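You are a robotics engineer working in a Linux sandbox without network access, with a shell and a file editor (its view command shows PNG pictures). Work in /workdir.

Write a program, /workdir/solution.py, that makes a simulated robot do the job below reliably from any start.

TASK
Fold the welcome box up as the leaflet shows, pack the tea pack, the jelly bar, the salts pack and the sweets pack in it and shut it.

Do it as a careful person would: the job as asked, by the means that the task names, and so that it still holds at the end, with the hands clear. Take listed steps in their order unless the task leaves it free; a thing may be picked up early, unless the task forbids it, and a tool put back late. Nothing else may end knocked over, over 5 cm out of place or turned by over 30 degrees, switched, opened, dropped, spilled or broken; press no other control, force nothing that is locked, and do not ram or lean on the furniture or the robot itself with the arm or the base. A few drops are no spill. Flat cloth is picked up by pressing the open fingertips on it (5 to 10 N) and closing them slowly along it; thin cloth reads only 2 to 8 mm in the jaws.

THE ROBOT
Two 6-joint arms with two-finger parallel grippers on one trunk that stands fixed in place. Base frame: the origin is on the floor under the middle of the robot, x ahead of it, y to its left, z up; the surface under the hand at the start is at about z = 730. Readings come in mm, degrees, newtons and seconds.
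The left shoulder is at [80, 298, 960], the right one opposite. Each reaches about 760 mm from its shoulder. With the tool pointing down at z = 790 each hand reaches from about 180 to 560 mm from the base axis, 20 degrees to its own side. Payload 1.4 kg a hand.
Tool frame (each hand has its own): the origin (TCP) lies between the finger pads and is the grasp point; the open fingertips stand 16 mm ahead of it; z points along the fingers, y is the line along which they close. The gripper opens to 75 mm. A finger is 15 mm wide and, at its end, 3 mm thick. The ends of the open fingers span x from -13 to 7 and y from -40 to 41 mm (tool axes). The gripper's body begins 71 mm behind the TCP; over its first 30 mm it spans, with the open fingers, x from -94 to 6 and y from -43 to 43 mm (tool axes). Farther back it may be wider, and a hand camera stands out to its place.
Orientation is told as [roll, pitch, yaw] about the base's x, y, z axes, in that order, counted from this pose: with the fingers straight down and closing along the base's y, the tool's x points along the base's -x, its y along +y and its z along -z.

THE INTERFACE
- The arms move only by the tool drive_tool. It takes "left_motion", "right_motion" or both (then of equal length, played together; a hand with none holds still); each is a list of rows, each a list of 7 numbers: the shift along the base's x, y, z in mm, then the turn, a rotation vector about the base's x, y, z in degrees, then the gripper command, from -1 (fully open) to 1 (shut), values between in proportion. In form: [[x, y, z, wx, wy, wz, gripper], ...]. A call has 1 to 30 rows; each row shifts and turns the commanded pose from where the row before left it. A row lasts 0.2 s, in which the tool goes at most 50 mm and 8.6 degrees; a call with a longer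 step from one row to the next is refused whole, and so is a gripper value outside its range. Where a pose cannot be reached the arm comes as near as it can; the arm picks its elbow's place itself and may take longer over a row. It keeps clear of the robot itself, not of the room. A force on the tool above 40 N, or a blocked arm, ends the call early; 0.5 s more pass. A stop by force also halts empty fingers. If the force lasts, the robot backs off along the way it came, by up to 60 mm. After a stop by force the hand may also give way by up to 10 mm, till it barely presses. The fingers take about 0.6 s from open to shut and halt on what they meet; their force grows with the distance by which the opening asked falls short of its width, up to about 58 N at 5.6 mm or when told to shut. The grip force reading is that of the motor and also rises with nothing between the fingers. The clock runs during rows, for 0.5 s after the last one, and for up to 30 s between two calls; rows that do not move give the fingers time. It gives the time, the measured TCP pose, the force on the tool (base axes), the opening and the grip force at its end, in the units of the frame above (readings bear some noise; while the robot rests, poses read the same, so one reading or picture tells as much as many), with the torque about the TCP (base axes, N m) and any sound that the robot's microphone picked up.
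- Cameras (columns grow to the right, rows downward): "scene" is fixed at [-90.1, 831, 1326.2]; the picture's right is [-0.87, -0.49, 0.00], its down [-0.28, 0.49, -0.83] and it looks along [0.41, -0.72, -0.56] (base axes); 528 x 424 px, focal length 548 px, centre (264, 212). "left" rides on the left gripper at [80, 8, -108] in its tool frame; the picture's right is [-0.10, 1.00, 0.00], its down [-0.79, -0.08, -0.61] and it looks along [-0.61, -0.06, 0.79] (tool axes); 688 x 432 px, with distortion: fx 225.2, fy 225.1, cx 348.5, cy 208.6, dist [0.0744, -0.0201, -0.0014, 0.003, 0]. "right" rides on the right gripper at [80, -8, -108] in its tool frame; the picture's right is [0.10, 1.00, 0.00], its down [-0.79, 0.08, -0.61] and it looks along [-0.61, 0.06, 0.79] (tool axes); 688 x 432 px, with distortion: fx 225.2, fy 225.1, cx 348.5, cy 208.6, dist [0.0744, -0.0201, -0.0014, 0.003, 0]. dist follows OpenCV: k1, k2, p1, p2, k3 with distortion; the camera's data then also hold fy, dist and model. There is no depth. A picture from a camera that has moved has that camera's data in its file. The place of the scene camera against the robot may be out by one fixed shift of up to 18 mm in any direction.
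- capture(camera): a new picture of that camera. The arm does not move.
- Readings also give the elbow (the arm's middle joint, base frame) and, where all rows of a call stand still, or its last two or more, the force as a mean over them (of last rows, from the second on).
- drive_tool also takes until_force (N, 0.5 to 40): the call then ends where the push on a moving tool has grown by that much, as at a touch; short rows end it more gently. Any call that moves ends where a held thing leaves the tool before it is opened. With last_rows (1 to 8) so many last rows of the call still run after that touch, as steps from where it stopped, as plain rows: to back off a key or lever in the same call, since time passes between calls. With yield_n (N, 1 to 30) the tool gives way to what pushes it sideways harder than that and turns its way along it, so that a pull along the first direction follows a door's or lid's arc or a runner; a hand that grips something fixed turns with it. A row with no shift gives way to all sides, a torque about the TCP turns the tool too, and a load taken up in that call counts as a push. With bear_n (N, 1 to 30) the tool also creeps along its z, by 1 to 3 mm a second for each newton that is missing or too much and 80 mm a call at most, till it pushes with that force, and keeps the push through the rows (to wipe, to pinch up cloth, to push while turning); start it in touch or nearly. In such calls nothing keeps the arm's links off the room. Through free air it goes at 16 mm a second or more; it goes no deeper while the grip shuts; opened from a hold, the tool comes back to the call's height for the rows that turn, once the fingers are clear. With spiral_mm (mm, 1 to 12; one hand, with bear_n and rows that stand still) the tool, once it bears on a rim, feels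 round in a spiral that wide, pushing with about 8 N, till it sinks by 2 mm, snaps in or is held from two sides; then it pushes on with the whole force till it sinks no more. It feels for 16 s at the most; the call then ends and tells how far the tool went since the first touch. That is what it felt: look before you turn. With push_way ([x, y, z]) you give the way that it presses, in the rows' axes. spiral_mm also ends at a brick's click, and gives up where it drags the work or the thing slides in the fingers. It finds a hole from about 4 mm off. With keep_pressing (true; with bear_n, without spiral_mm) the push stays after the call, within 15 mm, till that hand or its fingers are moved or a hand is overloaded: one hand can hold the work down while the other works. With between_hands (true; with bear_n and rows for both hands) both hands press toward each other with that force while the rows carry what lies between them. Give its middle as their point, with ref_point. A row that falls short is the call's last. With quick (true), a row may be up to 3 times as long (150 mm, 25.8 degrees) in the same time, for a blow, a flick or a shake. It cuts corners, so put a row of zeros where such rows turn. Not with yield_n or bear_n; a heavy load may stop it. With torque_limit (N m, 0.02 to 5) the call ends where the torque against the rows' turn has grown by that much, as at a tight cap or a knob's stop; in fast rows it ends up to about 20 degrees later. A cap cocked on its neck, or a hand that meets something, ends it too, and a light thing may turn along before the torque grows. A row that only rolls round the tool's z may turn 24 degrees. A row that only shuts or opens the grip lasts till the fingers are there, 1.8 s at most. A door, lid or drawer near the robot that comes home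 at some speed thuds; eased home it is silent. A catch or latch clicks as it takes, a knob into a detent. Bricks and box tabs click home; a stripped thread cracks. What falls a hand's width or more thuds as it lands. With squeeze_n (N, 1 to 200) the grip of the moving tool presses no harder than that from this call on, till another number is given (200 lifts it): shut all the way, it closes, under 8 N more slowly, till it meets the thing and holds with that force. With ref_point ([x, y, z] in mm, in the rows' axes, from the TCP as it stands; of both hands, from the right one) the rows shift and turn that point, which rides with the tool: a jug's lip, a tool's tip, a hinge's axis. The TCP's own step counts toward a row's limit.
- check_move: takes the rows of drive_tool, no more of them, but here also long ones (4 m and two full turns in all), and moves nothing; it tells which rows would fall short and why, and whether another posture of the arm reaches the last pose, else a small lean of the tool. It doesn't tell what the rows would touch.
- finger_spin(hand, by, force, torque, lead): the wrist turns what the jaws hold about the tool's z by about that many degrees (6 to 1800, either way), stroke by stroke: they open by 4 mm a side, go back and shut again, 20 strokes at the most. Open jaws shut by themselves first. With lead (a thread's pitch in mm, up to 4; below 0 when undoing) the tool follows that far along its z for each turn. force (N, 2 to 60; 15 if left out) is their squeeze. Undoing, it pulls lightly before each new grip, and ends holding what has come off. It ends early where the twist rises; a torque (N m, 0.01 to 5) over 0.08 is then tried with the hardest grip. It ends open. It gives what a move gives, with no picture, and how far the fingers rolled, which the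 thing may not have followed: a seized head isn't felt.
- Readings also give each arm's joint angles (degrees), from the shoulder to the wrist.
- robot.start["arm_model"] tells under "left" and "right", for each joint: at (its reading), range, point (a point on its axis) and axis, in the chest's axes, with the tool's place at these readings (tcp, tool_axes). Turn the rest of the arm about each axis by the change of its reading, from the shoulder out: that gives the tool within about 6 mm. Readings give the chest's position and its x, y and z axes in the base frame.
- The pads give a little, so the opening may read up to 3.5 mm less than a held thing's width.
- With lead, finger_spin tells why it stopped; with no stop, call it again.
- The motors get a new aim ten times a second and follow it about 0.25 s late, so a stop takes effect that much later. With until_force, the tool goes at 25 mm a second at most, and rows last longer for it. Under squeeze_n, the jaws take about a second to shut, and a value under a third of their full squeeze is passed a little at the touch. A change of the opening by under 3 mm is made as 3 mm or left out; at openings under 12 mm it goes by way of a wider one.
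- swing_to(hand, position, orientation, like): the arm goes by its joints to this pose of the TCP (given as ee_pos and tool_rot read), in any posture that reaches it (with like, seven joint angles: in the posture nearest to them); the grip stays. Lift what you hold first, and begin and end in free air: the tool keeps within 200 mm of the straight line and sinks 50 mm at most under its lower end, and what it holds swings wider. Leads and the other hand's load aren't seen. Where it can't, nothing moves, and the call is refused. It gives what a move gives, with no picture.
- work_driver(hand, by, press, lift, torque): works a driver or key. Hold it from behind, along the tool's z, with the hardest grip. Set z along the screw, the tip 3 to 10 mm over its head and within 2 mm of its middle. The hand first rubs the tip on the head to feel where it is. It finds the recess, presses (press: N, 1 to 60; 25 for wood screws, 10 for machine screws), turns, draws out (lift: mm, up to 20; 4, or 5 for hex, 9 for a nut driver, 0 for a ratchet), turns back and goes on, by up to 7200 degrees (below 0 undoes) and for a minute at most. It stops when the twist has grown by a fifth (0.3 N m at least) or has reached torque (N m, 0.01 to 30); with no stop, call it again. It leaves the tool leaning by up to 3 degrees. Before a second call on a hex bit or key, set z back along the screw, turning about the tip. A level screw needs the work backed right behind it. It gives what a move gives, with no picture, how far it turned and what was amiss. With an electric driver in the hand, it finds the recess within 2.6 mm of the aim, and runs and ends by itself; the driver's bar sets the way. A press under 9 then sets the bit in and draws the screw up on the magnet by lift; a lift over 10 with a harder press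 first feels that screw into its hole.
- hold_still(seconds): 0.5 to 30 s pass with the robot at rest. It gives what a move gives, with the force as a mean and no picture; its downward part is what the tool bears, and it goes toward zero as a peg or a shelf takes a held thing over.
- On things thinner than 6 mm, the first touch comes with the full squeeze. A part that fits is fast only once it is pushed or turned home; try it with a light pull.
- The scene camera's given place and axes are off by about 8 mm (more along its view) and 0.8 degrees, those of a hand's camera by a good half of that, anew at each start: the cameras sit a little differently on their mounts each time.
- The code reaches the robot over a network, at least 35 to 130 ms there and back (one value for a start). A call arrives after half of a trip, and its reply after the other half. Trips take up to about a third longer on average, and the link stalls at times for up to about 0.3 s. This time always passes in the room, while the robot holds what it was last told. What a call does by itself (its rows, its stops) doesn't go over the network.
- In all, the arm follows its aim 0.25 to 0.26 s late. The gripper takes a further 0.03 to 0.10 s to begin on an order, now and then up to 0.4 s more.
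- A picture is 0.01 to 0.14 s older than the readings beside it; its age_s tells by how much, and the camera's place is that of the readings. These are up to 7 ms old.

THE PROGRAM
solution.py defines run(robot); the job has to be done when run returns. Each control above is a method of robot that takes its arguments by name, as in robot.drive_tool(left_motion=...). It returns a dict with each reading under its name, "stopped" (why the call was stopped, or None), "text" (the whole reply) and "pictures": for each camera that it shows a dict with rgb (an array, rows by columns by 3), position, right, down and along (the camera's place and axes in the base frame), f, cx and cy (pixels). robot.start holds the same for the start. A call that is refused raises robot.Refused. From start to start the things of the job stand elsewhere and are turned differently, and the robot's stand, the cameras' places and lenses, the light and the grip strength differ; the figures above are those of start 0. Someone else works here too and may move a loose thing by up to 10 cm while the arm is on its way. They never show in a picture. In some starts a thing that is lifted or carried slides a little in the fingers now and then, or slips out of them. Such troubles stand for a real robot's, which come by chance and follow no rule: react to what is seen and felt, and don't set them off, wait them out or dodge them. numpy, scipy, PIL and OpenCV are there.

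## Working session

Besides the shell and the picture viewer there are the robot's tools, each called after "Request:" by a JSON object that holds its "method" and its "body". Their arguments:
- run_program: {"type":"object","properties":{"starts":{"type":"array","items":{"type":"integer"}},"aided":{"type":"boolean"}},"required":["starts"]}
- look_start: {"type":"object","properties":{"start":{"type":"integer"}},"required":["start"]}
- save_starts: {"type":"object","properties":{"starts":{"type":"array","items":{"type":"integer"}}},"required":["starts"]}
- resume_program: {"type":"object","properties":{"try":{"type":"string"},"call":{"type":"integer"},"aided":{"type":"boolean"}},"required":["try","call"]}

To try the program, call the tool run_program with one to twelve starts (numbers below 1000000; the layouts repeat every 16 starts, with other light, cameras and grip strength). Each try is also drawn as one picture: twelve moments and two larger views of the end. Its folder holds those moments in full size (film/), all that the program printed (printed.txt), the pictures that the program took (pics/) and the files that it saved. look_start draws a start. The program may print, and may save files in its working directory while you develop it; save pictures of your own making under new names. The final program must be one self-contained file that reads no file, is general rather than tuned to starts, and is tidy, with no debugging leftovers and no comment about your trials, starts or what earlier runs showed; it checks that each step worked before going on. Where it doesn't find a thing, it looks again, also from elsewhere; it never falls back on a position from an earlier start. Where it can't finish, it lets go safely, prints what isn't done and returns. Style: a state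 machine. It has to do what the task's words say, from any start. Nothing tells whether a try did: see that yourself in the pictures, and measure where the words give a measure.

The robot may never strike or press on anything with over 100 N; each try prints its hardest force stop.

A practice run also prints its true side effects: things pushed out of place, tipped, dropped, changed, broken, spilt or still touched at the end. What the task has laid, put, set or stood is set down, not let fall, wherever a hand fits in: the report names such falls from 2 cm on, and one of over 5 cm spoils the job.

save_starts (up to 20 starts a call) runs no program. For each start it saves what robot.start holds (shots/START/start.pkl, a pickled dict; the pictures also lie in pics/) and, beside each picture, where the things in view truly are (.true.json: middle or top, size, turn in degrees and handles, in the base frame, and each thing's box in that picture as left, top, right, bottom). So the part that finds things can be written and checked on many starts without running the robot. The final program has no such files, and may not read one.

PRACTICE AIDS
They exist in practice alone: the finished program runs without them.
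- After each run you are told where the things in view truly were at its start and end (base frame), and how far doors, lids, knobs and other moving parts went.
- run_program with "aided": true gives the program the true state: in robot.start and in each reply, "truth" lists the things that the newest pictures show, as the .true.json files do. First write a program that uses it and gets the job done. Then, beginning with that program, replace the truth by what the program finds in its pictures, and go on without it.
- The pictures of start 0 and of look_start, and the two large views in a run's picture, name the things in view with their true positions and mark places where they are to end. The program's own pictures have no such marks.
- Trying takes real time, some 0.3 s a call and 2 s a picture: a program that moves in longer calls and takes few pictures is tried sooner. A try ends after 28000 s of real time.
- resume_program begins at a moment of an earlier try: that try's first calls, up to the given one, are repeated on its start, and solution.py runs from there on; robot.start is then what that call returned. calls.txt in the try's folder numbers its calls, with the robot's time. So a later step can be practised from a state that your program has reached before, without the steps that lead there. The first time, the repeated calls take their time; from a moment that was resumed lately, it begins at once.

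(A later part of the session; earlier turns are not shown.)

```bash
cd /workdir; cat w/steps.py; cat src/c_vision.py
```

```text
from aid import *
REST=attitude(0,15,0,10)
def pos(H,s): return H.local(s,H.here(s,H.goal[s].anchor).point)
def holder(H,o,p,R,F=20,f=(0,0),look=True):
    H.move({o:H.at(o,(*p,80),R,0)})
    if look: tlook(H,o)
    H.move({o:[H.at(o,(*p,15),R,0),H.at(o,(*p,0),R,0),H.at(o,(*p,1.6),R,0,push=(*f,-F))]},speed=110)
def pry(H,s,name,p,front,C,L,zs,lam2=14,w=60):
    p=vec(*p,0); d=X if front else -Y; fg=-1 if front else 1
    def att(y,pt,lam): return attitude(-90-y,pt,-lam,0) if front else attitude(y,pt,0,lam)
    R=att(-8,-3,5); A=lambda q,f=(0,0,0): H.at(s,q,R,w,fg,push=f)
    H.move({s:A(p-d*10+25*Z)}); tlook(H,s); o=f'pry {name} C{C}'
    H.move({s:[A(p-d*10+Z),A(p-d*10+Z,-2*Z),A(p-2*d+Z,-2*Z),A(p-2*d+Z,(C+.5)*d-2*Z)]},speed=60); z0=pos(H,s)[2]; o+=f' e{fm(pos(H,s)-p)}'
    gs=[]
    for y,pt,lam in((-8,12,5),(-8,25,5),(3,25,lam2)): R=att(y,pt,lam); gs.append(A(p,(C+.5)*d-1.5*Z))
    H.move({s:gs},speed=80); o+=f' roll{T(H,name)}'
    for z in zs:
        H.move({s:[A(p+z*Z+d*z*z/2/L,C*d)]},speed=60)
        o+=f' | {(pos(H,s)-p)@d:.0f} z{pos(H,s)[2]-z0:.1f} a{T(H,*([name] if name[1:]!="IW" else [name[0]+x for x in("OW","WT","IW")]))}'
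    H.move({s:[A(p+z*Z+d*z*z/2/L),A(p-d*14+z*Z)]},speed=150); print(o,'->',H.robot.ang())
def press(H,s,direction,tol=1.0,n=4):
    """carry on until the anchor has got to its goal along direction"""
    goal=H.goal[s]; d=H.at(s,Z,np.eye(3),0,push=direction).push; extra=0
    for _ in range(n):
        m=-H.miss(s)@d
        if m<tol: break
        extra+=m; H.move({s:goal.shifted(extra*d,push=goal.push)},speed=60); H.goal[s]=goal
    return extra
def shift_pack(H,s,name,to):
    t=H.robot.T[name]; y=wrap(t['yaw']+s*30,180)-s*30; R=attitude(y); c=vec(*t['centre'][:2],t['centre'][2]-8.5); A=vec(0,0,16); to=vec(*to,730)
    H.move({s:[Goal(c+90*Z,R,70,A),Goal(c+30*Z,R,70,A)]}); H.settle(s)
    H.move({s:[Goal(c+3*Z,R,70,A),Goal(c+3*Z,R,t['size'][1]-4,A)]},rest=2); print(name,H.arms[s].width)
    w=t['size'][1]-4
    H.move({s:[Goal(c+25*Z,R,w,A),Goal(to+25*Z,R,w,A),Goal(to+3*Z,R,w,A),Goal(to+3*Z,R,60,A),Goal(to+90*Z,R,60,A)]})
def drag(H,x,y,yaw,F=4,spot=(-10,110)):
    R=attitude(0,5,0,8); b=H.belief
    H.move({s:[H.at(s,(*spot,80),R,0),H.at(s,(*spot,0),R,0),H.at(s,(*spot,1),R,0,push=-F*Z)] for s in SIDES})
    p0=b.place.copy(); d=vec(x,y,p0[2],yaw)-p0; paths={s:[] for s in SIDES}
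    for k in (.33,.66,1):
        b.place[:]=p0+k*d
        for s in SIDES: paths[s].append(H.at(s,(*spot,1),R,0,push=-F*Z))
    H.move(paths,speed=80,rest=1)
    e=np.mean([H.miss(s) for s in SIDES],axis=0); b.place[:2]+=e[:2]; b.loosen(6,3)
    H.move({s:[H.at(s,(*spot,1),R,0),H.at(s,(*spot,110),R,60)] for s in SIDES})
    for s in SIDES: tlook(H,s)
def back_lift(H,s):
    R=attitude(0,15,0,55); A=lambda q,f=(0,0,0): H.at(s,q,R,60,1,push=f)
    H.move({s:[A((175,148,25)),A((175,148,0)),A((175,148,0),-Z)]})
    H.move({s:A((175,115,0),-Z-Y)},speed=60)
    H.move({s:A((175,88,4),-2*Y)},speed=60)
    H.move({s:A((175,68,12),-2*Y+Z)},speed=60)
    H.move({s:[A((56+119*cosd(a),68,119*sind(a)),1.2*Z-Y) for a in(20,40)]},speed=80)
    H.move({s:[A((165,75,45)),A((175,160,45))]})
def back_sweep(H,s,a0,a1,r=119):
    def A(a,y=68,f=0): 
        t=vec(-sind(a),0,cosd(a)); return H.at(s,vec(56+r*cosd(a),y,r*sind(a)),attitude(0,np.interp(a,[10,70],[15,0]),0,55),0,push=f*t)
    H.move({s:[A(a0,160),A(a0)]})
    H.move({s:[A(a,f=.6) for a in np.linspace(a0,a1,int((a1-a0)/15)+2)[1:]]},speed=120)
    e=press(H,s,vec(-sind(a1),0,cosd(a1))); pk=T(H,'BW','LID')
    H.move({s:[A(a1-35),A(a1-35,170)]}); print('back sweep',a1,'extra',round(e),'peak',pk,'rest',T(H,'BW','LID'))
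BACK=vec(-8.5,0,14.5)
def edge_h(H,name):
    if name[1:]=='IW':
        a=T(H,*[name[0]+x for x in("OW","WT","IW")])
        return np.nan if None in a else 57*sind(a[0])+5*sind(a[0]+a[1])+54*sind(sum(a))
    a=T(H,name)[0]
    return np.nan if a is None else {'FW':57,'RLW':48,'LLW':48}.get(name,50)*sind(a)
def trial(H,s,name,p,front,stages,w=60):
    """stages: list of lists of keyframes (anchor,along,inward,z,yaw,pitch,lam,C,D)"""
    p=vec(*p,0); d=X if front else -Y; t=-Y if front else X; fg=-1 if front else 1
    def G(an,al,inw,z,y,pt,lam,C=0,D=0):
        R=attitude(-90+y*-1,pt,-lam,0) if front else attitude(y,pt,0,lam)
        return H.at(s,p+t*(al+(15 if an is BACK else 0))+d*inw+z*Z,R,w,fg,push=C*d-D*Z,anchor=an)
    k=stages[0][0]; H.move({s:[G(k[0],0,-10,12,*k[4:7])]})
    out=[]
    for i,st in enumerate(stages):
        gs=[G(*k) for k in st]
        if i==0: gs=[G(k[0],0,-10,0,*k[4:7]),G(k[0],0,-10,0,*k[4:7],0,2),G(k[0],0,-2,0,*k[4:7],0,2)]+gs
        H.move({s:gs},speed=60); out.append(edge_h(H,name))
    k=st[-1]; H.move({s:[G(*k[:7]),G(k[0],0,-12,6,*k[4:7])]},speed=150)
    return out
def catch(H,s,name,p,front,C,w=60):
    """V2: ends with the flap's edge on the finger's face, tip on the table; returns the goal maker"""
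    p=vec(*p,0); d=X if front else -Y; t=-Y if front else X; fg=-1 if front else 1
    def G(an,inw,z,y,pt,lam,C=0,D=0,w=w):
        R=attitude(-90-y,pt,-lam,0) if front else attitude(y,pt,0,lam)
        return H.at(s,p+t*(15 if an is BACK else 0)+d*inw+z*Z,R,w,fg,push=C*d-D*Z,anchor=an)
    H.move({s:G(BACK,-10,30,-10,-6,5)}); tlook(H,s)
    H.move({s:[G(BACK,-10,0,-10,-6,5),G(BACK,-10,0,-10,-6,5,0,2),G(BACK,-2,0,-10,-6,5,0,2),G(BACK,0,0,-10,-6,5,C,2),G(BACK,0,3,-10,-6,5,C),G(BACK,0,8,-10,10,5,C),G(BACK,0,10,-10,25,5,C)]},speed=60); h=edge_h(H,name)
    H.move({s:[G(BACK,0,10,4,25,5,C),G(TIP,0,0,4,25,8,C,1.5)]},speed=60); print('catch',name,f'{h:.1f} {edge_h(H,name):.1f}')
    return G
def back_lift(H,s):
    G=catch(H,s,'RBE',(72,140.5),0,5)
    H.move({s:[G(TIP,3,0,0,15,30,3,1.5),G(TIP,15,0,0,5,52,2,1.5),G(TIP,28,0,0,-3,52,1.5,1.5)]},speed=70)
    H.move({s:[G(TIP,30,3,0,-3,52,1,1,w) for w in(45,30,15,0)]},speed=25,rest=2)
    def A(a,w=0,back=0):
        Q=turn(-a*Y); R=Q@attitude(0,-3,0,52); return H.at(s,vec(56,0,.8)+Q@vec(16,107,9)-back*R[:,2],R,w,0 if w else 1)
    H.move({s:[A(a) for a in(0,13,26,40)]},speed=60)
    H.move({s:[A(40,20),A(30,20,50)]})
def front_lift(H,s):
    G=catch(H,s,'FW',(-112.7,76),1,5.5)
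    H.move({s:[G(TIP,2,0,0,25,20,4,1)]},speed=70)
    H.move({s:[G(TIP,57-48*cosd(a),48*sind(a),0,25,20,3*sind(a+25),-1.5*cosd(a)) for a in(10,25,40,52)]},speed=60)
    H.move({s:[G(TIP,10,30,0,25,15),G(TIP,0,70,0,25,5)]})
def front_sweep(H,s,a0,a1,r=44,y=66):
    def A(a,f=0,up=0):
        t=vec(sind(a),0,cosd(a)); return H.at(s,vec(-56-r*cosd(a),y,r*sind(a)+up),attitude(-90,30,-np.interp(a,[20,100],[25,5])),0,push=f*t)
    H.move({s:[A(a0,0,60).shifted((-15,0,0)),A(a0).shifted((-15,0,0)),A(a0)]})
    H.move({s:[A(a,2) for a in np.linspace(a0,a1,int((a1-a0)/15)+2)[1:]]},speed=80)
    e=press(H,s,vec(sind(a1),0,cosd(a1))); pk=T(H,'FW')
    H.move({s:[A(60),A(60,0,50)]}); print('front sweep',a1,'extra',round(e),'peak',pk,'rest',T(H,'FW'))
def drag(H,x,y,yaw,F=4,spot=(-10,110),R=attitude(0,5,0,8)):
    b=H.belief
    H.move({s:[H.at(s,(*spot,80),R,0),H.at(s,(*spot,0),R,0),H.at(s,(*spot,1),R,0,push=-F*Z)] for s in SIDES})
    p0=b.place.copy(); d=vec(x,y,p0[2],yaw)-p0; paths={s:[] for s in SIDES}; st={s:H.goal[s].point for s in SIDES}
    for k in (.33,.66,1):
        b.place[:]=p0+k*d
        for s in SIDES:
            g=H.at(s,(*spot,1),R,0,push=-F*Z); u=g.point-st[s]; g.push=g.push+.45*F*u/max(np.linalg.norm(u),5); paths[s].append(g)
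    H.move(paths,speed=80,rest=1)
    e=np.mean([H.miss(s) for s in SIDES],axis=0); b.place[:2]+=e[:2]; b.loosen(6,3)
    H.move({s:[H.at(s,(*spot,1),R,0),H.at(s,(*spot,110),R,60)] for s in SIDES})
    for s in SIDES: tlook(H,s)
def back_lift(H,s,lam=59):
    G=catch(H,s,'RBE',(72,140.5),0,5)
    H.move({s:[G(TIP,3,0,0,15,30,3,1.5),G(TIP,15,0,0,5,lam,2,1.5),G(TIP,26,0,0,0,lam,1,1.5)]},speed=70)
    H.move({s:[G(TIP,28,5,0,0,lam,.5,1,w) for w in(45,30,15,0)]},speed=25,rest=2)
    def A(a,w=0,back=0):
        Q=turn(-a*Y); R=Q@attitude(0,-a/4,0,lam); return H.at(s,vec(56,0,.8)+Q@vec(16,108,8)-back*R[:,2],R,w,0 if w else 1)
    H.move({s:[A(a) for a in(0,15,30,44)]},speed=60); pk=T(H,'BW','RBE')
    H.move({s:[A(44,20),A(34,20,50)]}); print('back lift',pk,T(H,'BW','RBE'))
def back_sweep(H,s,a0,a1,r=119,wait=0):
    def A(a,y=72,f=0): 
        t=vec(-sind(a),0,cosd(a)); return H.at(s,vec(56+r*cosd(a),y,r*sind(a)),turn(-max(0,a-15)*.6*Y)@attitude(0,5,0,62),60,1,push=f*t)
    H.move({s:[A(a0,150)]}); H.move({s:[A(a0,100),A(a0+6,72)]},speed=70)
    H.move({s:[A(a,f=.8) for a in np.linspace(a0+6,a1,int((a1-a0)/15)+2)[1:]]},speed=120)
    e=press(H,s,vec(-sind(a1),0,cosd(a1)))
    if wait: H.robot.hold_still(seconds=wait)
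    pk=T(H,'BW','LID')
    H.move({s:[A(a1-32),A(a1-32,160)]}); print('back sweep',a1,'extra',round(e),'peak',pk,'rest',H.robot.ang())
def wait(H,t): H.note(H.robot.hold_still(seconds=t))
def back_sweep(H,s,a0,a1,r=105):
    def A(a,y=74,f=0): 
        t=vec(-sind(a),0,cosd(a)); return H.at(s,vec(56+r*cosd(a),y,r*sind(a)),turn(-max(0,a-15)*.5*Y)@attitude(0,5,0,62),60,1,push=f*t)
    H.move({s:[A(a0,150)]}); H.move({s:[A(a0,105),A(a0+8)]},speed=70)
    H.move({s:[A(a,f=1) for a in np.linspace(a0+8,a1,5)[1:]]},speed=90); wait(H,2)
    pk=H.robot.ang()
    H.move({s:[A(a1*.7),A(a1*.42),A(a1*.42,160)]}); print('back sweep',a1,'peak',pk,'rest',H.robot.ang())
def back_over(H,s,a0,a1,r=46):
    def A(a,y=70,f=0):
        t=vec(-sind(a),0,cosd(a)); return H.at(s,vec(56+r*cosd(a),y,r*sind(a))-3*t,attitude(0,np.interp(a,[40,110],[-22,0]),0,np.interp(a,[90,140],[55,40])),0,push=f*t)
    H.move({s:[A(a0,150)]}); H.move({s:A(a0)},speed=90)
    for aa in np.array_split(np.linspace(a0,a1,10)[1:],3):
        H.move({s:[A(a,f=np.interp(a,[a0+10,100,150],[0,3,5.5])) for a in aa]},speed=40)
    wait(H,2); e=press(H,s,vec(-sind(a1),0,cosd(a1))); wait(H,2); pk=H.robot.ang()
    H.move({s:[A(a) for a in np.linspace(a1,a1*.45,4)]+[A(a1*.45,160)]}); print('back over',a1,'extra',round(e),'peak',pk,'rest',H.robot.ang())
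def relocate(H,*sides):
    truth_place(H,4,2)
    for s in sides: tlook(H,s)
def over(H,s,end,a0,a1,beta=40,u=30,y=104,e=-4,step=12,hold=3):
    """end=+1 back wall, -1 front wall; pinch the ear at a0 and roll to a1"""
    def A(a,w=0,back=0,f=0,e=0):
        r=vec(end*cosd(a),0,sind(a)); R=turn(r*e*end)@attitude(-90,90-beta,end*(90-a))
        return H.at(s,vec(56*end,y,1)+u*r-back*R[:,2],R,w,push=-f*Z)
    H.move({s:A(a0,44,55)}); tlook(H,s)
    H.move({s:A(a0,44)},speed=80); H.move({s:A(a0,0)},rest=1)
    for a in np.arange(a1,a0,-step)[::-1]:
        H.move({s:A(a,0,0,np.interp(a,[a0,150],[0,3]),e)},speed=60,spin=25,rest=1)
    wait(H,hold); print('peak',H.robot.ang())
    H.move({s:[A(a,0,0,0,e/2) for a in np.linspace(a1,a1*.58,4)]},spin=30)
    H.move({s:[A(a1*.58,40),A(a1*.58,40,60)]}); relocate(H,s); print('rest',H.robot.ang())


# ----------------------------------------------------------------------------- pictures

GREY, BROWN = vec(1.04, 1, 0.915), vec(1.13, 1, 0.75)


class Picture:
    """A picture with its lens and the place where its camera is believed to be."""

    def __init__(self, data, balance=None):
        self.raw = data["rgb"].astype(np.float32)
        self.rgb = self.raw * (first_balance(self.raw) if balance is None else balance).astype(np.float32)
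        self.height, self.breadth = self.rgb.shape[:2]
        self.focus = vec(data["f"], data.get("fy", data["f"]))
        self.centre = vec(data["cx"], data["cy"])
        self.lens = np.array(data.get("dist", [0.0] * 5), float)
        axes = Rotation.from_matrix(np.array([data["right"], data["down"], data["along"]]).T).as_matrix()
        self.given = np.array(data["position"], float), axes
        self.eye, self.axes = self.given
        self.card = cardness(self.rgb)

    def project(self, points):
        local = (points - self.eye) @ self.axes
        depth = np.maximum(local[..., 2], 1e-3)
        x, y = local[..., 0] / depth, local[..., 1] / depth
        k1, k2, p1, p2, k3 = self.lens
        r2 = np.minimum(x * x + y * y, 4.0)
        gain = 1 + r2 * (k1 + r2 * (k2 + r2 * k3))
        bent = x * gain + 2 * p1 * x * y + p2 * (r2 + 2 * x * x), y * gain + p1 * (r2 + 2 * y * y) + 2 * p2 * x * y
        return np.stack(bent, axis=-1) * self.focus + self.centre

    def rays(self, pixels):
        matrix = np.array([[self.focus[0], 0, self.centre[0]], [0, self.focus[1], self.centre[1]], [0, 0, 1]])
        flat = cv2.undistortPoints(np.asarray(pixels, np.float64).reshape(-1, 1, 2), matrix, self.lens)[:, 0]
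        return np.c_[flat, np.ones(len(flat))] @ self.axes.T

    def shows(self, points, margin=4):
        pixels = self.project(points)
        inside = (pixels > margin) & (pixels < vec(self.breadth, self.height) - margin)
        return inside.all(axis=-1) & (((points - self.eye) @ self.axes)[..., 2] > 20)

    def slopes(self, points):
        """Pixels per mm of a shift of each point along x, y and z."""
        return np.stack([self.project(points + 0.5 * d) - self.project(points - 0.5 * d) for d in (X, Y, Z)], axis=-1)


def sample(image, pixels):
    return ndimage.map_coordinates(image, [pixels[..., 1], pixels[..., 0]], order=1, mode="nearest")


def ramp(value, low, high):
    return np.clip((value - low) / (high - low), 0, 1)


def first_balance(rgb):
    """Channel gains that take out the colour cast, judged by the dim, nearly grey pixels."""
    top, bottom = rgb.max(axis=-1), rgb.min(axis=-1)
    grey = rgb[(top > 40) & (top < 110) & (bottom > 0.68 * top)]
    gains = GREY / grey.mean(axis=0) if len(grey) > 500 else np.ones(3)
    return gains / gains[1]


def cardness(rgb):
    """From 0 to 1: how much each pixel looks like brown card, in light or shade."""
    red, green, blue = np.moveaxis(cv2.GaussianBlur(rgb, (0, 0), 0.8), -1, 0)
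    warm = (red - blue) / (red + 25)
    hue = (green - blue) / np.maximum(red - blue, 1)
    return ramp(warm, 0.14, 0.22) * ramp(warm, 0.66, 0.56) * ramp(hue, 0.3, 0.42) * ramp(hue, 1.0, 0.88)


# ----------------------------------------------------------------------------- what is believed

OFFSET, SAG, PLAY, MOUNT = slice(0, 6), slice(6, 12), slice(12, 18), slice(18, 24)
ARM_PART = {LEFT: slice(0, 24), RIGHT: slice(24, 48)}
PLACE, ANGLES = slice(48, 52), slice(52, 52 + len(CREASES))
PLAY_SPREAD = 0.4


class Belief:
    """Kalman filter over the errors of both arms and their cameras, the carton's place and its folds."""

    def __init__(self, arms, table):
        self.arms = arms
        arm = [2.5] * 5 + [4.0] + [0.01, 0.2, 0.3, 0.6, 0.6, 0.3] + [PLAY_SPREAD] * 6 + [4.0] * 3 + [0.5] * 3
        self.cov = np.diag(np.r_[arm, arm, 30, 30, 2, 10, [0.1] * len(CREASES)] ** 2)
        self.state = np.zeros(len(self.cov))
        self.state[PLACE][2] = table + CARD / 2
        self.seen_at = {side: arms[side].joints for side in SIDES}

    # -- the carton

    @property
    def place(self):
        return self.state[PLACE]

    @property
    def frames(self):
        return fold(self.place, self.state[ANGLES])

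    def angle(self, name):
        return self.state[ANGLES][CREASES.index(name)]

    def spread(self, name):
        index = ANGLES.start + CREASES.index(name)
        return np.sqrt(self.cov[index, index])

    def reset(self, index, value, spread):
        self.state[index] = value
        self.cov[index, :] = self.cov[:, index] = 0
        self.cov[index, index] = spread ** 2

    def expect(self, name, angle, spread):
        self.reset(ANGLES.start + CREASES.index(name), angle, spread)

    def expect_place(self, x, y, yaw, shift, twist):
        for index, value, spread in ((0, x, shift), (1, y, shift), (3, yaw, twist)):
            self.reset(PLACE.start + index, value, spread)

    def loosen(self, shift, twist):
        for index, spread in ((0, shift), (1, shift), (3, twist)):
            self.cov[PLACE.start + index, PLACE.start + index] += spread ** 2

    # -- the arms

    def joint_error(self, side, joints):
        part = self.state[ARM_PART[side]]
        kept = np.exp(-np.abs(joints - self.seen_at[side]) / 8)
        return part[OFFSET] + part[SAG] * self.arms[side].sag_levers(joints) + part[PLAY] * kept

    def true_pose(self, side):
        arm = self.arms[side]
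        return arm.chain(arm.joints + self.joint_error(side, arm.joints))[:2]

    def forget_play(self, side):
        """The play of a joint is a new one after it has moved."""
        joints = self.arms[side].joints
        kept = np.ones(len(self.state))
        kept[ARM_PART[side]][PLAY] = np.exp(-np.abs(joints - self.seen_at[side]) / 8) * 0.9
        self.state *= kept
        self.cov = self.cov * np.outer(kept, kept) + np.diag((1 - kept ** 2) * PLAY_SPREAD ** 2)
        self.seen_at[side] = joints

    def aim(self, side, picture):
        """Put the picture's camera where it truly is."""
        arm, mount = self.arms[side], self.state[ARM_PART[side]][MOUNT]
        (tcp, frame), (true_tcp, true_frame) = arm.chain(arm.joints)[:2], self.true_pose(side)
        picture.eye = true_tcp + true_frame @ (frame.T @ (picture.given[0] - tcp) + mount[:3])
        picture.axes = true_frame @ turn(mount[3:]) @ frame.T @ picture.given[1]

    def camera_jacobian(self, side, picture, points, pulls, riding=False):
        """Change of pulls . point with the state, as the camera sees it; riding points move with the tool."""
        arm, jac = self.arms[side], np.zeros((len(points), len(self.state)))
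        _, frame, axes, pivots = arm.chain(arm.joints + self.joint_error(side, arm.joints))
        part = jac[:, ARM_PART[side]]
        if not riding:
            swing = -np.radians(np.einsum("nji,ni->nj", np.cross(axes, points[:, None] - pivots), pulls))
            part[:, OFFSET] = part[:, PLAY] = swing
            part[:, SAG] = swing * arm.sag_levers(arm.joints)
        part[:, MOUNT] = -np.c_[pulls @ frame, np.radians(np.cross(points - picture.eye, pulls) @ frame)]
        return jac

    def carton_jacobian(self, frames, panels, points, pulls):
        jac = np.zeros((len(points), len(self.state)))
        jac[:, PLACE] = np.c_[pulls, np.radians(np.cross(points - self.place[:3], pulls)[:, 2])]
        for index, name in enumerate(CREASES):
            axis, pivot = crease_line(frames, name)
            jac[:, ANGLES.start + index] = np.radians(np.cross(points - pivot, pulls) @ axis) * MOVED_BY[panels, index]
        return jac

    def correct(self, prior, jac, misses, weights):
        """One Gauss-Newton step; returns the covariance that goes with it."""
        cov = np.linalg.inv(np.linalg.inv(self.cov) + (jac.T * weights) @ jac)
        self.state = prior + cov @ (jac.T * weights) @ (misses + jac @ (self.state - prior))
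        return (cov + cov.T) / 2

    # -- measuring

    def visible_edges(self, picture, frames):
        """The edge samples that show against something other than card."""
        axes = np.array([frame[0] for frame in frames.values()])[EDGE_PANEL]
        origins = np.array([frame[1] for frame in frames.values()])[EDGE_PANEL]
        points = np.einsum("nij,nj->ni", axes, EDGE_POINT) + origins
        normals = np.einsum("nij,nj->ni", axes, EDGE_NORMAL)
        along = np.cross(axes[:, :, 2], normals)
        outward = np.cross(along, points - picture.eye)
        outward *= (np.sign(np.sum(outward * normals, axis=1)) / np.linalg.norm(outward, axis=1))[:, None]
        points = points + axes[:, :, 2] * (np.sign(np.sum(outward * axes[:, :, 2], axis=1)) * CARD / 2)[:, None]
        beside = np.minimum(*(first_hit(frames, picture.eye, points + d * outward, EDGE_PANEL) for d in (0.3, 2.5)))
        free = np.where(EDGE_SLOT, beside > 0.98, np.isinf(beside)) & picture.shows(points)
        return EDGE_PANEL[free], points[free], along[free], outward[free]

    def find_edges(self, picture, points, along, outward, reach):
        """Search across each edge for where the card ends."""
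        pixels, slopes = picture.project(points), picture.slopes(points)
        tangent = np.einsum("nij,nj->ni", slopes, along)
        across = np.c_[-tangent[:, 1], tangent[:, 0]] / np.linalg.norm(tangent, axis=1)[:, None]
        pulls = np.einsum("ni,nij->nj", across, slopes)
        sense = np.sign(np.sum(pulls * outward, axis=1))[:, None]
        across, pulls = across * sense, pulls * sense
        reach = reach(pulls)[:, None]
        steps = np.arange(-np.ceil(reach.max()) - 3, np.ceil(reach.max()) + 3.01, 0.5)
        spots = pixels[:, None] + across[:, None] * steps[:, None]
        red, card, steps = sample(picture.rgb[..., 0], spots), sample(picture.card, spots), steps[6:-6]
        drop = np.abs(red[:, 4:-8] - red[:, 8:-4]) * (card[:, :-12] > 0.5) * (card[:, 12:] < 0.5)
        drop *= np.abs(steps) <= reach
        best = np.argmax(drop * np.exp(-(steps / reach) ** 2), axis=1)
        peak = drop[np.arange(len(best)), best]
        near = np.maximum(drop - 0.6 * peak[:, None], 0) * (np.abs(steps - steps[best][:, None]) < 2.1)
        return (near @ steps) / (near.sum(axis=1) + 1e-9), peak > 10, pulls, reach[:, 0]

    def fit(self, side, picture):
        """Fit the carton's outline to the picture; returns how many edge points agree, and of how many."""
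        self.forget_play(side)
        prior, cov, agree = self.state.copy(), self.cov, np.zeros(0, bool)
        for share in (2.5, 1.6, 0.9, 0.5, 0.25, 0.1, 0.0):
            self.aim(side, picture)
            frames = self.frames
            panels, points, along, outward = self.visible_edges(picture, frames)
            clear = ~self.behind_hands(picture, points)
            panels, points, along, outward = panels[clear], points[clear], along[clear], outward[clear]
            if len(points) < 10:
                break

            def jacobian(pulls):
                return (self.camera_jacobian(side, picture, points, pulls)
                        + self.carton_jacobian(frames, panels, points, pulls))

            def reach(pulls):
                jac = jacobian(pulls)
                return np.clip(share * np.sqrt(np.sum(jac @ self.cov * jac, axis=1)), 2.5, 40)

            misses, found, pulls, reaches = self.find_edges(picture, points, along, outward, reach)
            jac, start = jacobian(pulls), self.state.copy()
            for _ in range(4):
                left = misses - jac @ (self.state - start)
                weights = found / (1 + (left / (reaches / 4)) ** 2) / 1.5 ** 2
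                cov = self.correct(prior, jac, left, weights)
            agree = found & (np.abs(left) < 1.5)
        self.cov = cov
        self.aim(side, picture)
        return int(agree.sum()), len(agree)

    def behind_hands(self, picture, points):
        """Which points the fingers or the hands' bodies may hide."""
        hidden = np.zeros(len(points), bool)
        rays = points - picture.eye
        lengths = np.linalg.norm(rays, axis=1)
        for side in SIDES:
            tcp, frame = self.true_pose(side)
            half = self.arms[side].width / 2
            balls = [(-3 - 0.45 * d, s * (half + 2 + 0.16 * d), 15 - d, 5 + 0.33 * d)
                     for s in SIDES for d in (0, 5, 11, 18, 27, 38, 52, 68)]
            balls += [(-35, y, -85, 48) for y in (-25, 25)] + [(-44, 0, z, 45) for z in (-130, -170, -210)]
            balls = np.array(balls + [(80, 0, -108, 35)] * int(np.linalg.norm(tcp - picture.eye) > 170))
            centres = tcp + balls[:, :3] @ frame.T - picture.eye
            depth = np.clip(rays @ centres.T / lengths[:, None], 0, lengths[:, None])
            gap = np.sum(centres ** 2, axis=1) - 2 * depth * (rays @ centres.T) / lengths[:, None] + depth ** 2
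            hidden |= (gap < balls[:, 3] ** 2).any(axis=1)
        return hidden

    def fit_fingertips(self, side, picture):
        """Where the fingertips show against card, they tell how the camera sits on the hand."""
        tcp, frame = self.true_pose(side)
        for finger in SIDES:
            point = tcp + frame @ (SEEN_TIP + finger * (self.arms[side].width / 2 + 1.0) * Y)
            self.aim(side, picture)
            pixel, found = picture.project(point), find_fingertip(picture, picture.project(point))
            if found is not None:
                jac = self.camera_jacobian(side, picture, np.array([point] * 2), picture.slopes(point), riding=True)
                if (found - pixel) @ np.linalg.solve(jac @ self.cov @ jac.T + np.eye(2), found - pixel) < 12:
                    self.cov = self.correct(self.state.copy(), jac, found - pixel, np.ones(2))


def find_fingertip(picture, pixel, size=24, zoom=4):
    """The top of the dark point that reaches into a window of card from below."""
    left, top = np.round(pixel).astype(int) - size
    window = np.s_[top:top + 2 * size, left:left + 2 * size]
    red = cv2.resize(picture.rgb[window][..., 0], None, fx=zoom, fy=zoom, interpolation=cv2.INTER_CUBIC)
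    labels, _ = ndimage.label(red < (np.percentile(red, 3) + np.median(red)) / 2)
    bottom = labels[-1][labels[-1] > 0]
    if not len(bottom):
        return None
    rows, columns = np.nonzero(labels == np.bincount(bottom).argmax())
    found = (vec(columns[rows < rows.min() + 1.5 * zoom].mean(), rows.min()) + 0.5) / zoom - 0.5 + (left, top)
    around = found + 6 * np.array([(-1.2, 0.6), (-1, 0), (-0.7, -0.7), (0, -1), (0.7, -0.7), (1, 0), (1.2, 0.6)])
    return found if rows.min() > 2 * zoom and sample(picture.card, around).min() > 0.5 else None
```

View /workdir/start0/pics/000_scene.png

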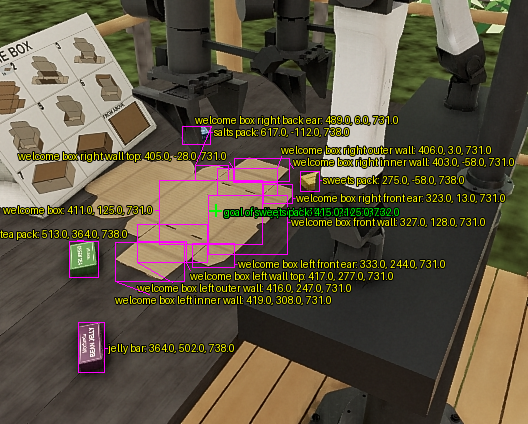

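View /workdir/w/leaf.png

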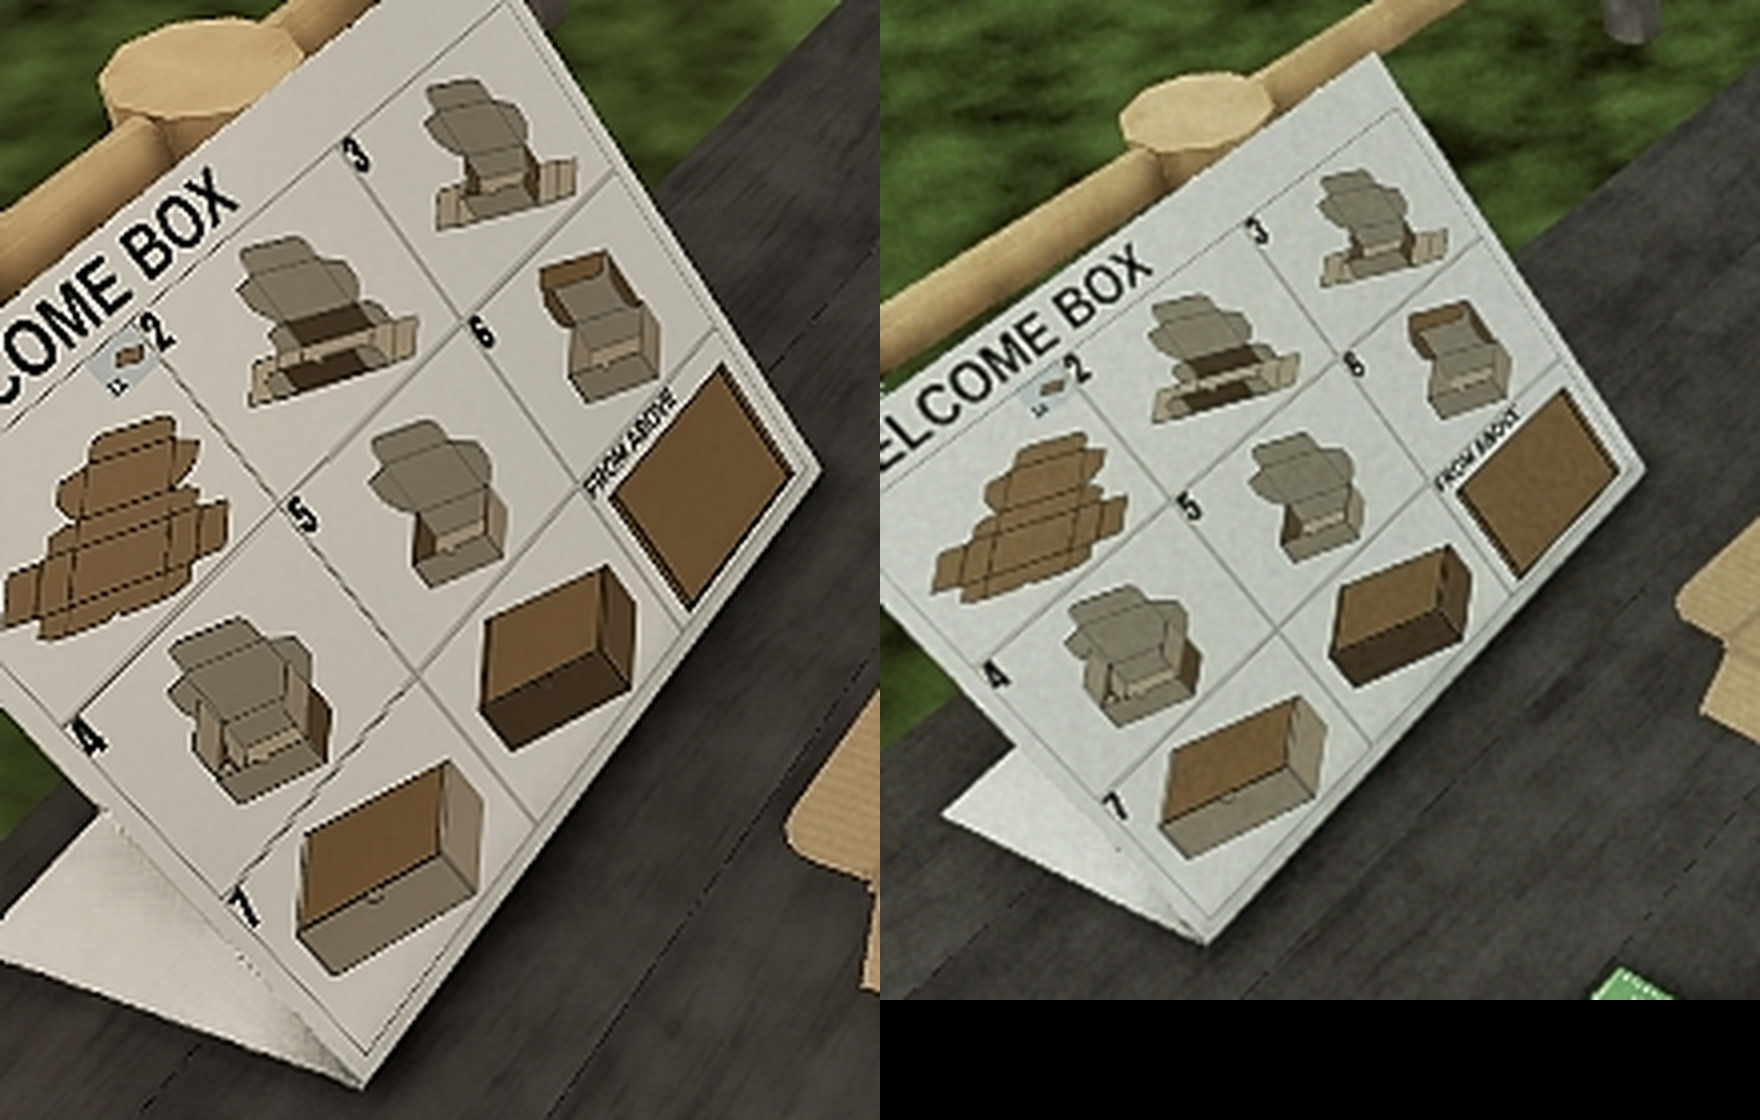

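```bash
cd /workdir; cat runs/036*/out.txt; ls runs/036*/ runs/036*/film; cat w/film.py w/sh.py; tail -30 runs/035*/out.txt
```

```text
resumed 035_start13 e 187.7 187.8
110 r(-3 218 29) e(-3 2 -1) F(-1 0 0) w70.3 [lF(1 -1 12)] B(394 -8 0)-13 FW=75 BW=63 LFE=-1 RFE=82 RBE=85 LBE=-1
111  look r 116/163 d (3 -1 -1) P (396 -6 731 -12) FW~75 BW~63 RFE~82 RBE~85 RLW~-20 | B(394 -8 0)-13 FW=75 BW=63 LFE=-1 RFE=82 RBE=85 LBE=-1
112 r(-5 207 8) e(-4 3 -2) F(0 -3 0) w70.8 [lF(0 0 15)] B(394 -7 0)-13 RIW=1 RWT=2 FW=75 ROW=2 RFE=82 BW=63 LFE=-1 RBE=85 LBE=-1
113 r(-18 207 0) e(-2 2 0) F(0 -2 2) w70.8 [lF(0 1 14)] B(394 -7 0)-13 RIW=2 RWT=2 FW=75 RFE=82 BW=63 LFE=-1 RBE=85 LBE=-1
catch RIW 6.5 5.1
114 r(-17 202 6) e(-1 1 1) F(0 -1 2) w70.6 [lF(0 0 14)] B(394 -7 0)-13 RIW=2 FW=75 RWT=2 ROW=4 BW=63 LFE=-1 RFE=82 LBE=-1 RBE=85
115 r(-17 164 5) e(-2 0 -1) F(-1 -1 0) w70.6 [lF(2 0 15)] B(394 -7 0)-13 RIW=6 RWT=6 ROW=11 FW=75 RFE=82 RBE=85 BW=63 LFE=-1 LBE=-1
116 r(-14 123 36) e(2 5 3) F(0 -2 -2) w70.6 [lF(0 0 14)] B(394 -7 0)-13 RWT=1 RIW=1 RFE=82 ROW=50 FW=75 RBE=85 BW=63 LFE=-1 LBE=-1
117 r(-15 96 52) e(2 11 6) F(0 -1 -2) w70.6 [lF(0 1 13)] B(394 -7 0)-13 RIW=1 RWT=1 FW=75 RFE=88 ROW=86 RBE=88 BW=63 LFE=-1 LBE=-1
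118 r(-15 83 53) e(2 10 5) F(-2 -3 -1) w70.6 [lF(0 -1 14)] B(394 -7 0)-13 RIW=1 RWT=1 FW=75 ROW=100 RFE=125 RBE=111 BW=63 LFE=-1 LBE=-1
peak B(394 -7 0)-13 RIW=1 RWT=1 FW=75 ROW=100 RFE=125 RBE=111 BW=63 LFE=-1 LBE=-1
120 r(-15 196 22) e(0 0 0) F(0 0 1) w70.3 [lF(-1 1 14)] B(394 -7 0)-13 RIW=1 RWT=1 FW=74 ROW=49 BW=63 LFE=-1 RFE=82 RBE=85 LBE=-1
121  look r 78/194 d (2 -1 1) P (396 -5 731 -12) FW~74 BW~63 RFE~82 RBE~85 RLW~-20 ROW~49 | B(394 -7 0)-13 RIW=1 RWT=1 FW=74 ROW=49 BW=63 LFE=-1 RFE=82 RBE=85 LBE=-1
rest B(394 -7 0)-13 RIW=1 RWT=1 FW=74 ROW=49 BW=63 LFE=-1 RFE=82 RBE=85 LBE=-1
MARK s1 call 121 t 206.2
122 r(-16 133 19) e(-2 -4 1) F(-4 -7 6) w12.0 [lF(0 0 12)] B(395 -6 0)-13 RWT=-2 RIW=-2 ROW=36 RFE=82 FW=74 RBE=85 BW=63 LFE=-1 LBE=-1
123 r(-19 91 42) e(-3 5 2) F(-1 -1 -1) w55.0 [lF(0 0 13)] B(395 -6 0)-13 RWT=-6 RIW=-9 RFE=92 ROW=91 FW=74 RBE=91 BW=63 LFE=-1 LBE=-1
124 r(-21 90 40) e(-5 5 0) F(-2 -1 0) w52.1 [lF(0 0 14)] B(395 -6 0)-13 RWT=-6 RIW=-9 RFE=100 ROW=93 FW=74 RBE=96 BW=63 LFE=-1 LBE=-1
125 r(-18 83 33) e(-1 11 3) F(-2 -2 2) w44.2 [lF(0 0 13)] B(395 -6 0)-13 RWT=-5 ROW=105 RIW=-8 RFE=131 FW=71 RBE=122 BW=63 LFE=-1 LBE=-1
126 r(-17 80 25) e(1 14 6) F(-2 -1 3) w32.4 [lF(1 0 12)] B(395 -6 0)-13 RWT=-11 ROW=123 RIW=-21 RFE=157 FW=67 RBE=148 BW=62 LFE=-1 LBE=-1
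127 r(-17 71 26) e(3 23 10) F(0 3 6) w32.4 [lF(0 0 14)] B(395 -6 0)-13 RWT=-13 ROW=126 RIW=-20 RFE=154 FW=64 RBE=150 BW=60 LFE=-1 LBE=-1
128 r(-17 71 26) e(3 23 10) F(-2 3 6) w32.4 [lF(0 -1 14)] B(395 -6 0)-13 RWT=-13 ROW=126 RIW=-20 RFE=152 FW=62 RBE=149 BW=59 LFE=-1 LBE=-1
pinched B(395 -6 0)-13 RWT=-13 ROW=126 RIW=-20 RFE=152 FW=62 RBE=149 BW=59 LFE=-1 LBE=-1
129 r(-21 107 73) e(-8 -11 -23) F(0 1 -11) w32.4 [lF(-1 3 21)] B(394 -5 19)-14/9 RWT=3 ROW=80 RFE=85 RIW=9 FW=63 RBE=87 BW=57 LOW=5
130  look r 92/208 d (-8 -8 -7) P (396 -5 731 -12) FW~63 BW~57 LOW~5 RFE~85 RBE~87 RLW~-20 ROW~81 RWT~3 RIW~9 | B(394 -5 19)-14/9 RWT=3 ROW=80 RFE=85 RIW=9 FW=63 RBE=87 BW=57 LOW=5
rest B(394 -5 19)-14/9 RWT=3 ROW=80 RFE=85 RIW=9 FW=63 RBE=87 BW=57 LOW=5
MARK s2 call 130 t 220.3
runs/036_start13/:
calls.txt
film
film.png
mark_s1.pkl
mark_s2.pkl
o111.jpg
o121.jpg
o130.jpg
out.txt
p111.pkl
p121.pkl
p130.pkl
pics
printed.txt
solution.py

runs/036_start13/film:
00_151s.png
01_159s.png
02_159s.png
03_168s.png
04_178s.png
05_178s.png
06_188s.png
07_188s.png
08_199s.png
09_210s.png
10_210s.png
11_221s.png
#!/usr/bin/env python3
# film.py run cols i j k ...
import sys,glob,cv2,numpy as np
fs=sorted(glob.glob('/workdir/runs/'+sys.argv[1]+'*/film/*.png')); print([f.split('/')[-1] for f in fs])
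c=int(sys.argv[2]); ims=[cv2.imread(fs[int(i)])[:,70:570] for i in sys.argv[3:]]
ims+=[0*ims[0]]*(-len(ims)%c); cv2.imwrite('/workdir/w/t.png',np.vstack([np.hstack(ims[i:i+c]) for i in range(0,len(ims),c)]))
#!/usr/bin/env python3
# sh.py run-glob cols scale n1 n2 ... : sheet of overlays (o###.jpg) 
import sys,glob,cv2,numpy as np
fs=[]
for run in sorted(glob.glob('/workdir/runs/'+sys.argv[1]+'*')):
    al=sorted(glob.glob(run+'/o*.jpg'))
    for a in sys.argv[4:]:
        if ':' in a: i,j=a.split(':'); fs+=al[int(i) if i else None:int(j) if j else None]
        else: fs+=glob.glob(run+f'/o{int(a):03d}.jpg')
c=int(sys.argv[2]); sc=float(sys.argv[3]); ims=[cv2.resize(cv2.imread(f),None,fx=sc,fy=sc,interpolation=cv2.INTER_AREA) for f in fs]
ims+=[0*ims[0]]*(-len(ims)%c); cv2.imwrite('/workdir/w/t.png',np.vstack([np.hstack(ims[i:i+c]) for i in range(0,len(ims),c)]))
90 l(-20 33 -1) e(-4 6 -3) F(0 -1 14) B(394 -8 0)-13 FW=82 RFE=10 BW=69 LOW=1 LFE=-1 ROW=1 LBE=-1
91  look r 230/347 d (0 0 0) P (396 -6 730 -12) FW~82 BW~70 RFE~10 RBE~11 RLW~-20 ROW~2 | B(394 -8 0)-13 FW=82 RFE=10 BW=69 LOW=1 LFE=-1 ROW=1 LBE=-1
92 r(-91 157 52) e(5 4 5) F(1 -1 1) [lF(1 0 13)] B(394 -8 0)-13 FW=82 RFE=10 BW=69 LOW=1 LFE=-1 LBE=-1 ROW=1
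93 r(-76 127 16) e(0 0 1) F(0 0 1) [lF(-1 -1 14)] B(394 -8 0)-13 RFE=10 FW=82 ROW=1 BW=69 LOW=1 LFE=-1 LBE=-1
94 r(-39 125 22) e(-1 0 1) F(0 -1 0) [lF(1 0 14)] B(394 -8 0)-13 RFE=35 ROW=1 FW=82 BW=69 LFE=-1 RBE=11 LBE=-1
95 r(-18 89 28) e(1 4 5) F(-1 -1 0) [lF(0 0 13)] B(394 -8 0)-13 RFE=91 ROW=1 FW=82 RBE=11 BW=69 LFE=-1 LBE=-1
96 r(-43 59 23) e(-10 3 2) F(1 0 0) [lF(0 0 13)] B(394 -8 0)-13 RFE=147 FW=75 ROW=1 BW=69 LFE=-1 RBE=11 LBE=-1
98 r(-10 119 69) e(-3 1 -2) F(0 0 -1) [lF(2 0 14)] B(394 -8 0)-13 FW=75 RFE=82 ROW=1 RBE=11 BW=69 LFE=-1 LBE=-1
ear RFE extra 0 peak [146.9, 74.7, 69.1] rest B(394 -8 0)-13 FW=75 RFE=82 ROW=1 RBE=11 BW=69 LFE=-1 LBE=-1
99 r(94 161 40) e(-3 1 1) F(-1 0 0) [lF(-1 0 11)] B(394 -8 0)-13 FW=75 RBE=11 BW=69 LFE=-1 RLW=-18 LBE=-1
100 r(82 130 11) e(3 -4 1) F(-1 0 0) [lF(0 0 14)] B(394 -8 0)-13 RBE=11 FW=75 BW=69 ROW=1 LFE=-1 RLW=-18 LBE=-1
101 r(80 128 11) e(4 -6 1) F(1 -1 1) [lF(0 0 12)] B(394 -8 0)-13 RBE=11 FW=75 ROW=1 BW=69 LFE=-1 RLW=-18 LBE=-1
102 r(79 128 11) e(4 -6 2) F(1 -2 3) [lF(0 -1 14)] B(394 -8 0)-13 RBE=11 FW=75 ROW=1 BW=69 LFE=-1 RLW=-18 LBE=-1
103 r(40 125 22) e(-3 1 -1) F(2 -1 0) [lF(0 0 13)] B(394 -8 0)-13 RBE=33 FW=75 BW=70 LFE=-1 RFE=82 RLW=-18
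104 r(24 91 33) e(0 3 2) F(0 0 0) [lF(1 0 14)] B(394 -8 0)-13 RBE=89 FW=75 RFE=82 BW=71 LFE=-1 RLW=-18
105 r(46 57 35) e(9 1 9) F(-1 0 0) [lF(0 -1 14)] B(394 -8 0)-13 RBE=151 FW=75 BW=63 RFE=82 RLW=-18 LFE=-1
107 r(11 120 78) e(-2 0 -2) F(0 0 0) [lF(1 1 13)] B(394 -8 0)-13 FW=75 RBE=85 RFE=82 BW=63 LFE=-1 RLW=-18
ear RBE extra 0 peak [150.9, 74.7, 62.8] rest B(394 -8 0)-13 FW=75 RBE=85 RFE=82 BW=63 LFE=-1 RLW=-18
108 r(-13 214 128) e(-2 1 -2) F(0 0 0) w60.5 [lF(0 0 14)] B(394 -8 0)-13 FW=75 BW=63 LFE=-1 LBE=-1 RFE=82 RBE=85
109  look r 201/248 d (1 2 1) P (396 -6 731 -12) FW~75 BW~63 RFE~82 RBE~85 RLW~-20 ROW~2 | B(394 -8 0)-13 FW=75 BW=63 LFE=-1 LBE=-1 RFE=82 RBE=85
MARK e call 109 t 187.7
110 r(-2 217 29) e(-2 2 -1) F(-2 0 -1) w70.3 [lF(0 -1 12)] B(394 -8 0)-13 FW=75 BW=63 LFE=-1 RFE=82 RBE=85 LBE=-1
111  look r 112/164 d (3 -1 -1) P (396 -6 731 -12) FW~75 BW~63 RFE~82 RBE~85 RLW~-20 | B(394 -8 0)-13 FW=75 BW=63 LFE=-1 RFE=82 RBE=85 LBE=-1
112 r(-5 207 7) e(-4 3 -3) F(-1 -3 0) w70.8 [lF(1 1 14)] B(394 -7 0)-13 RIW=1 RWT=2 FW=75 ROW=1 RFE=82 BW=63 LFE=-1 RBE=85 LBE=-1
113 r(-18 207 0) e(-3 3 0) F(-2 -5 6) w70.8 [lF(0 0 12)] B(394 -7 0)-13 RIW=2 RWT=2 FW=75 RFE=82 BW=63 LFE=-1 RBE=85 LBE=-1
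catch RIW 5.7 5.0
 !!  stopped in row 8 (right hand): the force on the tool passed its limit at 40 N (the readings are from after the stop); the commanded pose is now the measured one  off [66, 31]
  at stop [('(-15 28 4)', '(0 -1 -1)'), ('(-14 193 1)', '(1 0 0)')] B(395 -7 1)-13/1 RIW=3 RWT=3 FW=75 ROW=4 BW=63 RFE=82 LFE=-1 RBE=85 LBE=-1
  after ['(0 0 0)', '(-1 0 0)']
Trouble stop ['run:9', 'raise_side:138', 'move:87']
```

```bash
cd /workdir; python w/film.py 036 2 7 8 9 10
```

```text
['00_151s.png', '01_159s.png', '02_159s.png', '03_168s.png', '04_178s.png', '05_178s.png', '06_188s.png', '07_188s.png', '08_199s.png', '09_210s.png', '10_210s.png', '11_221s.png']
```

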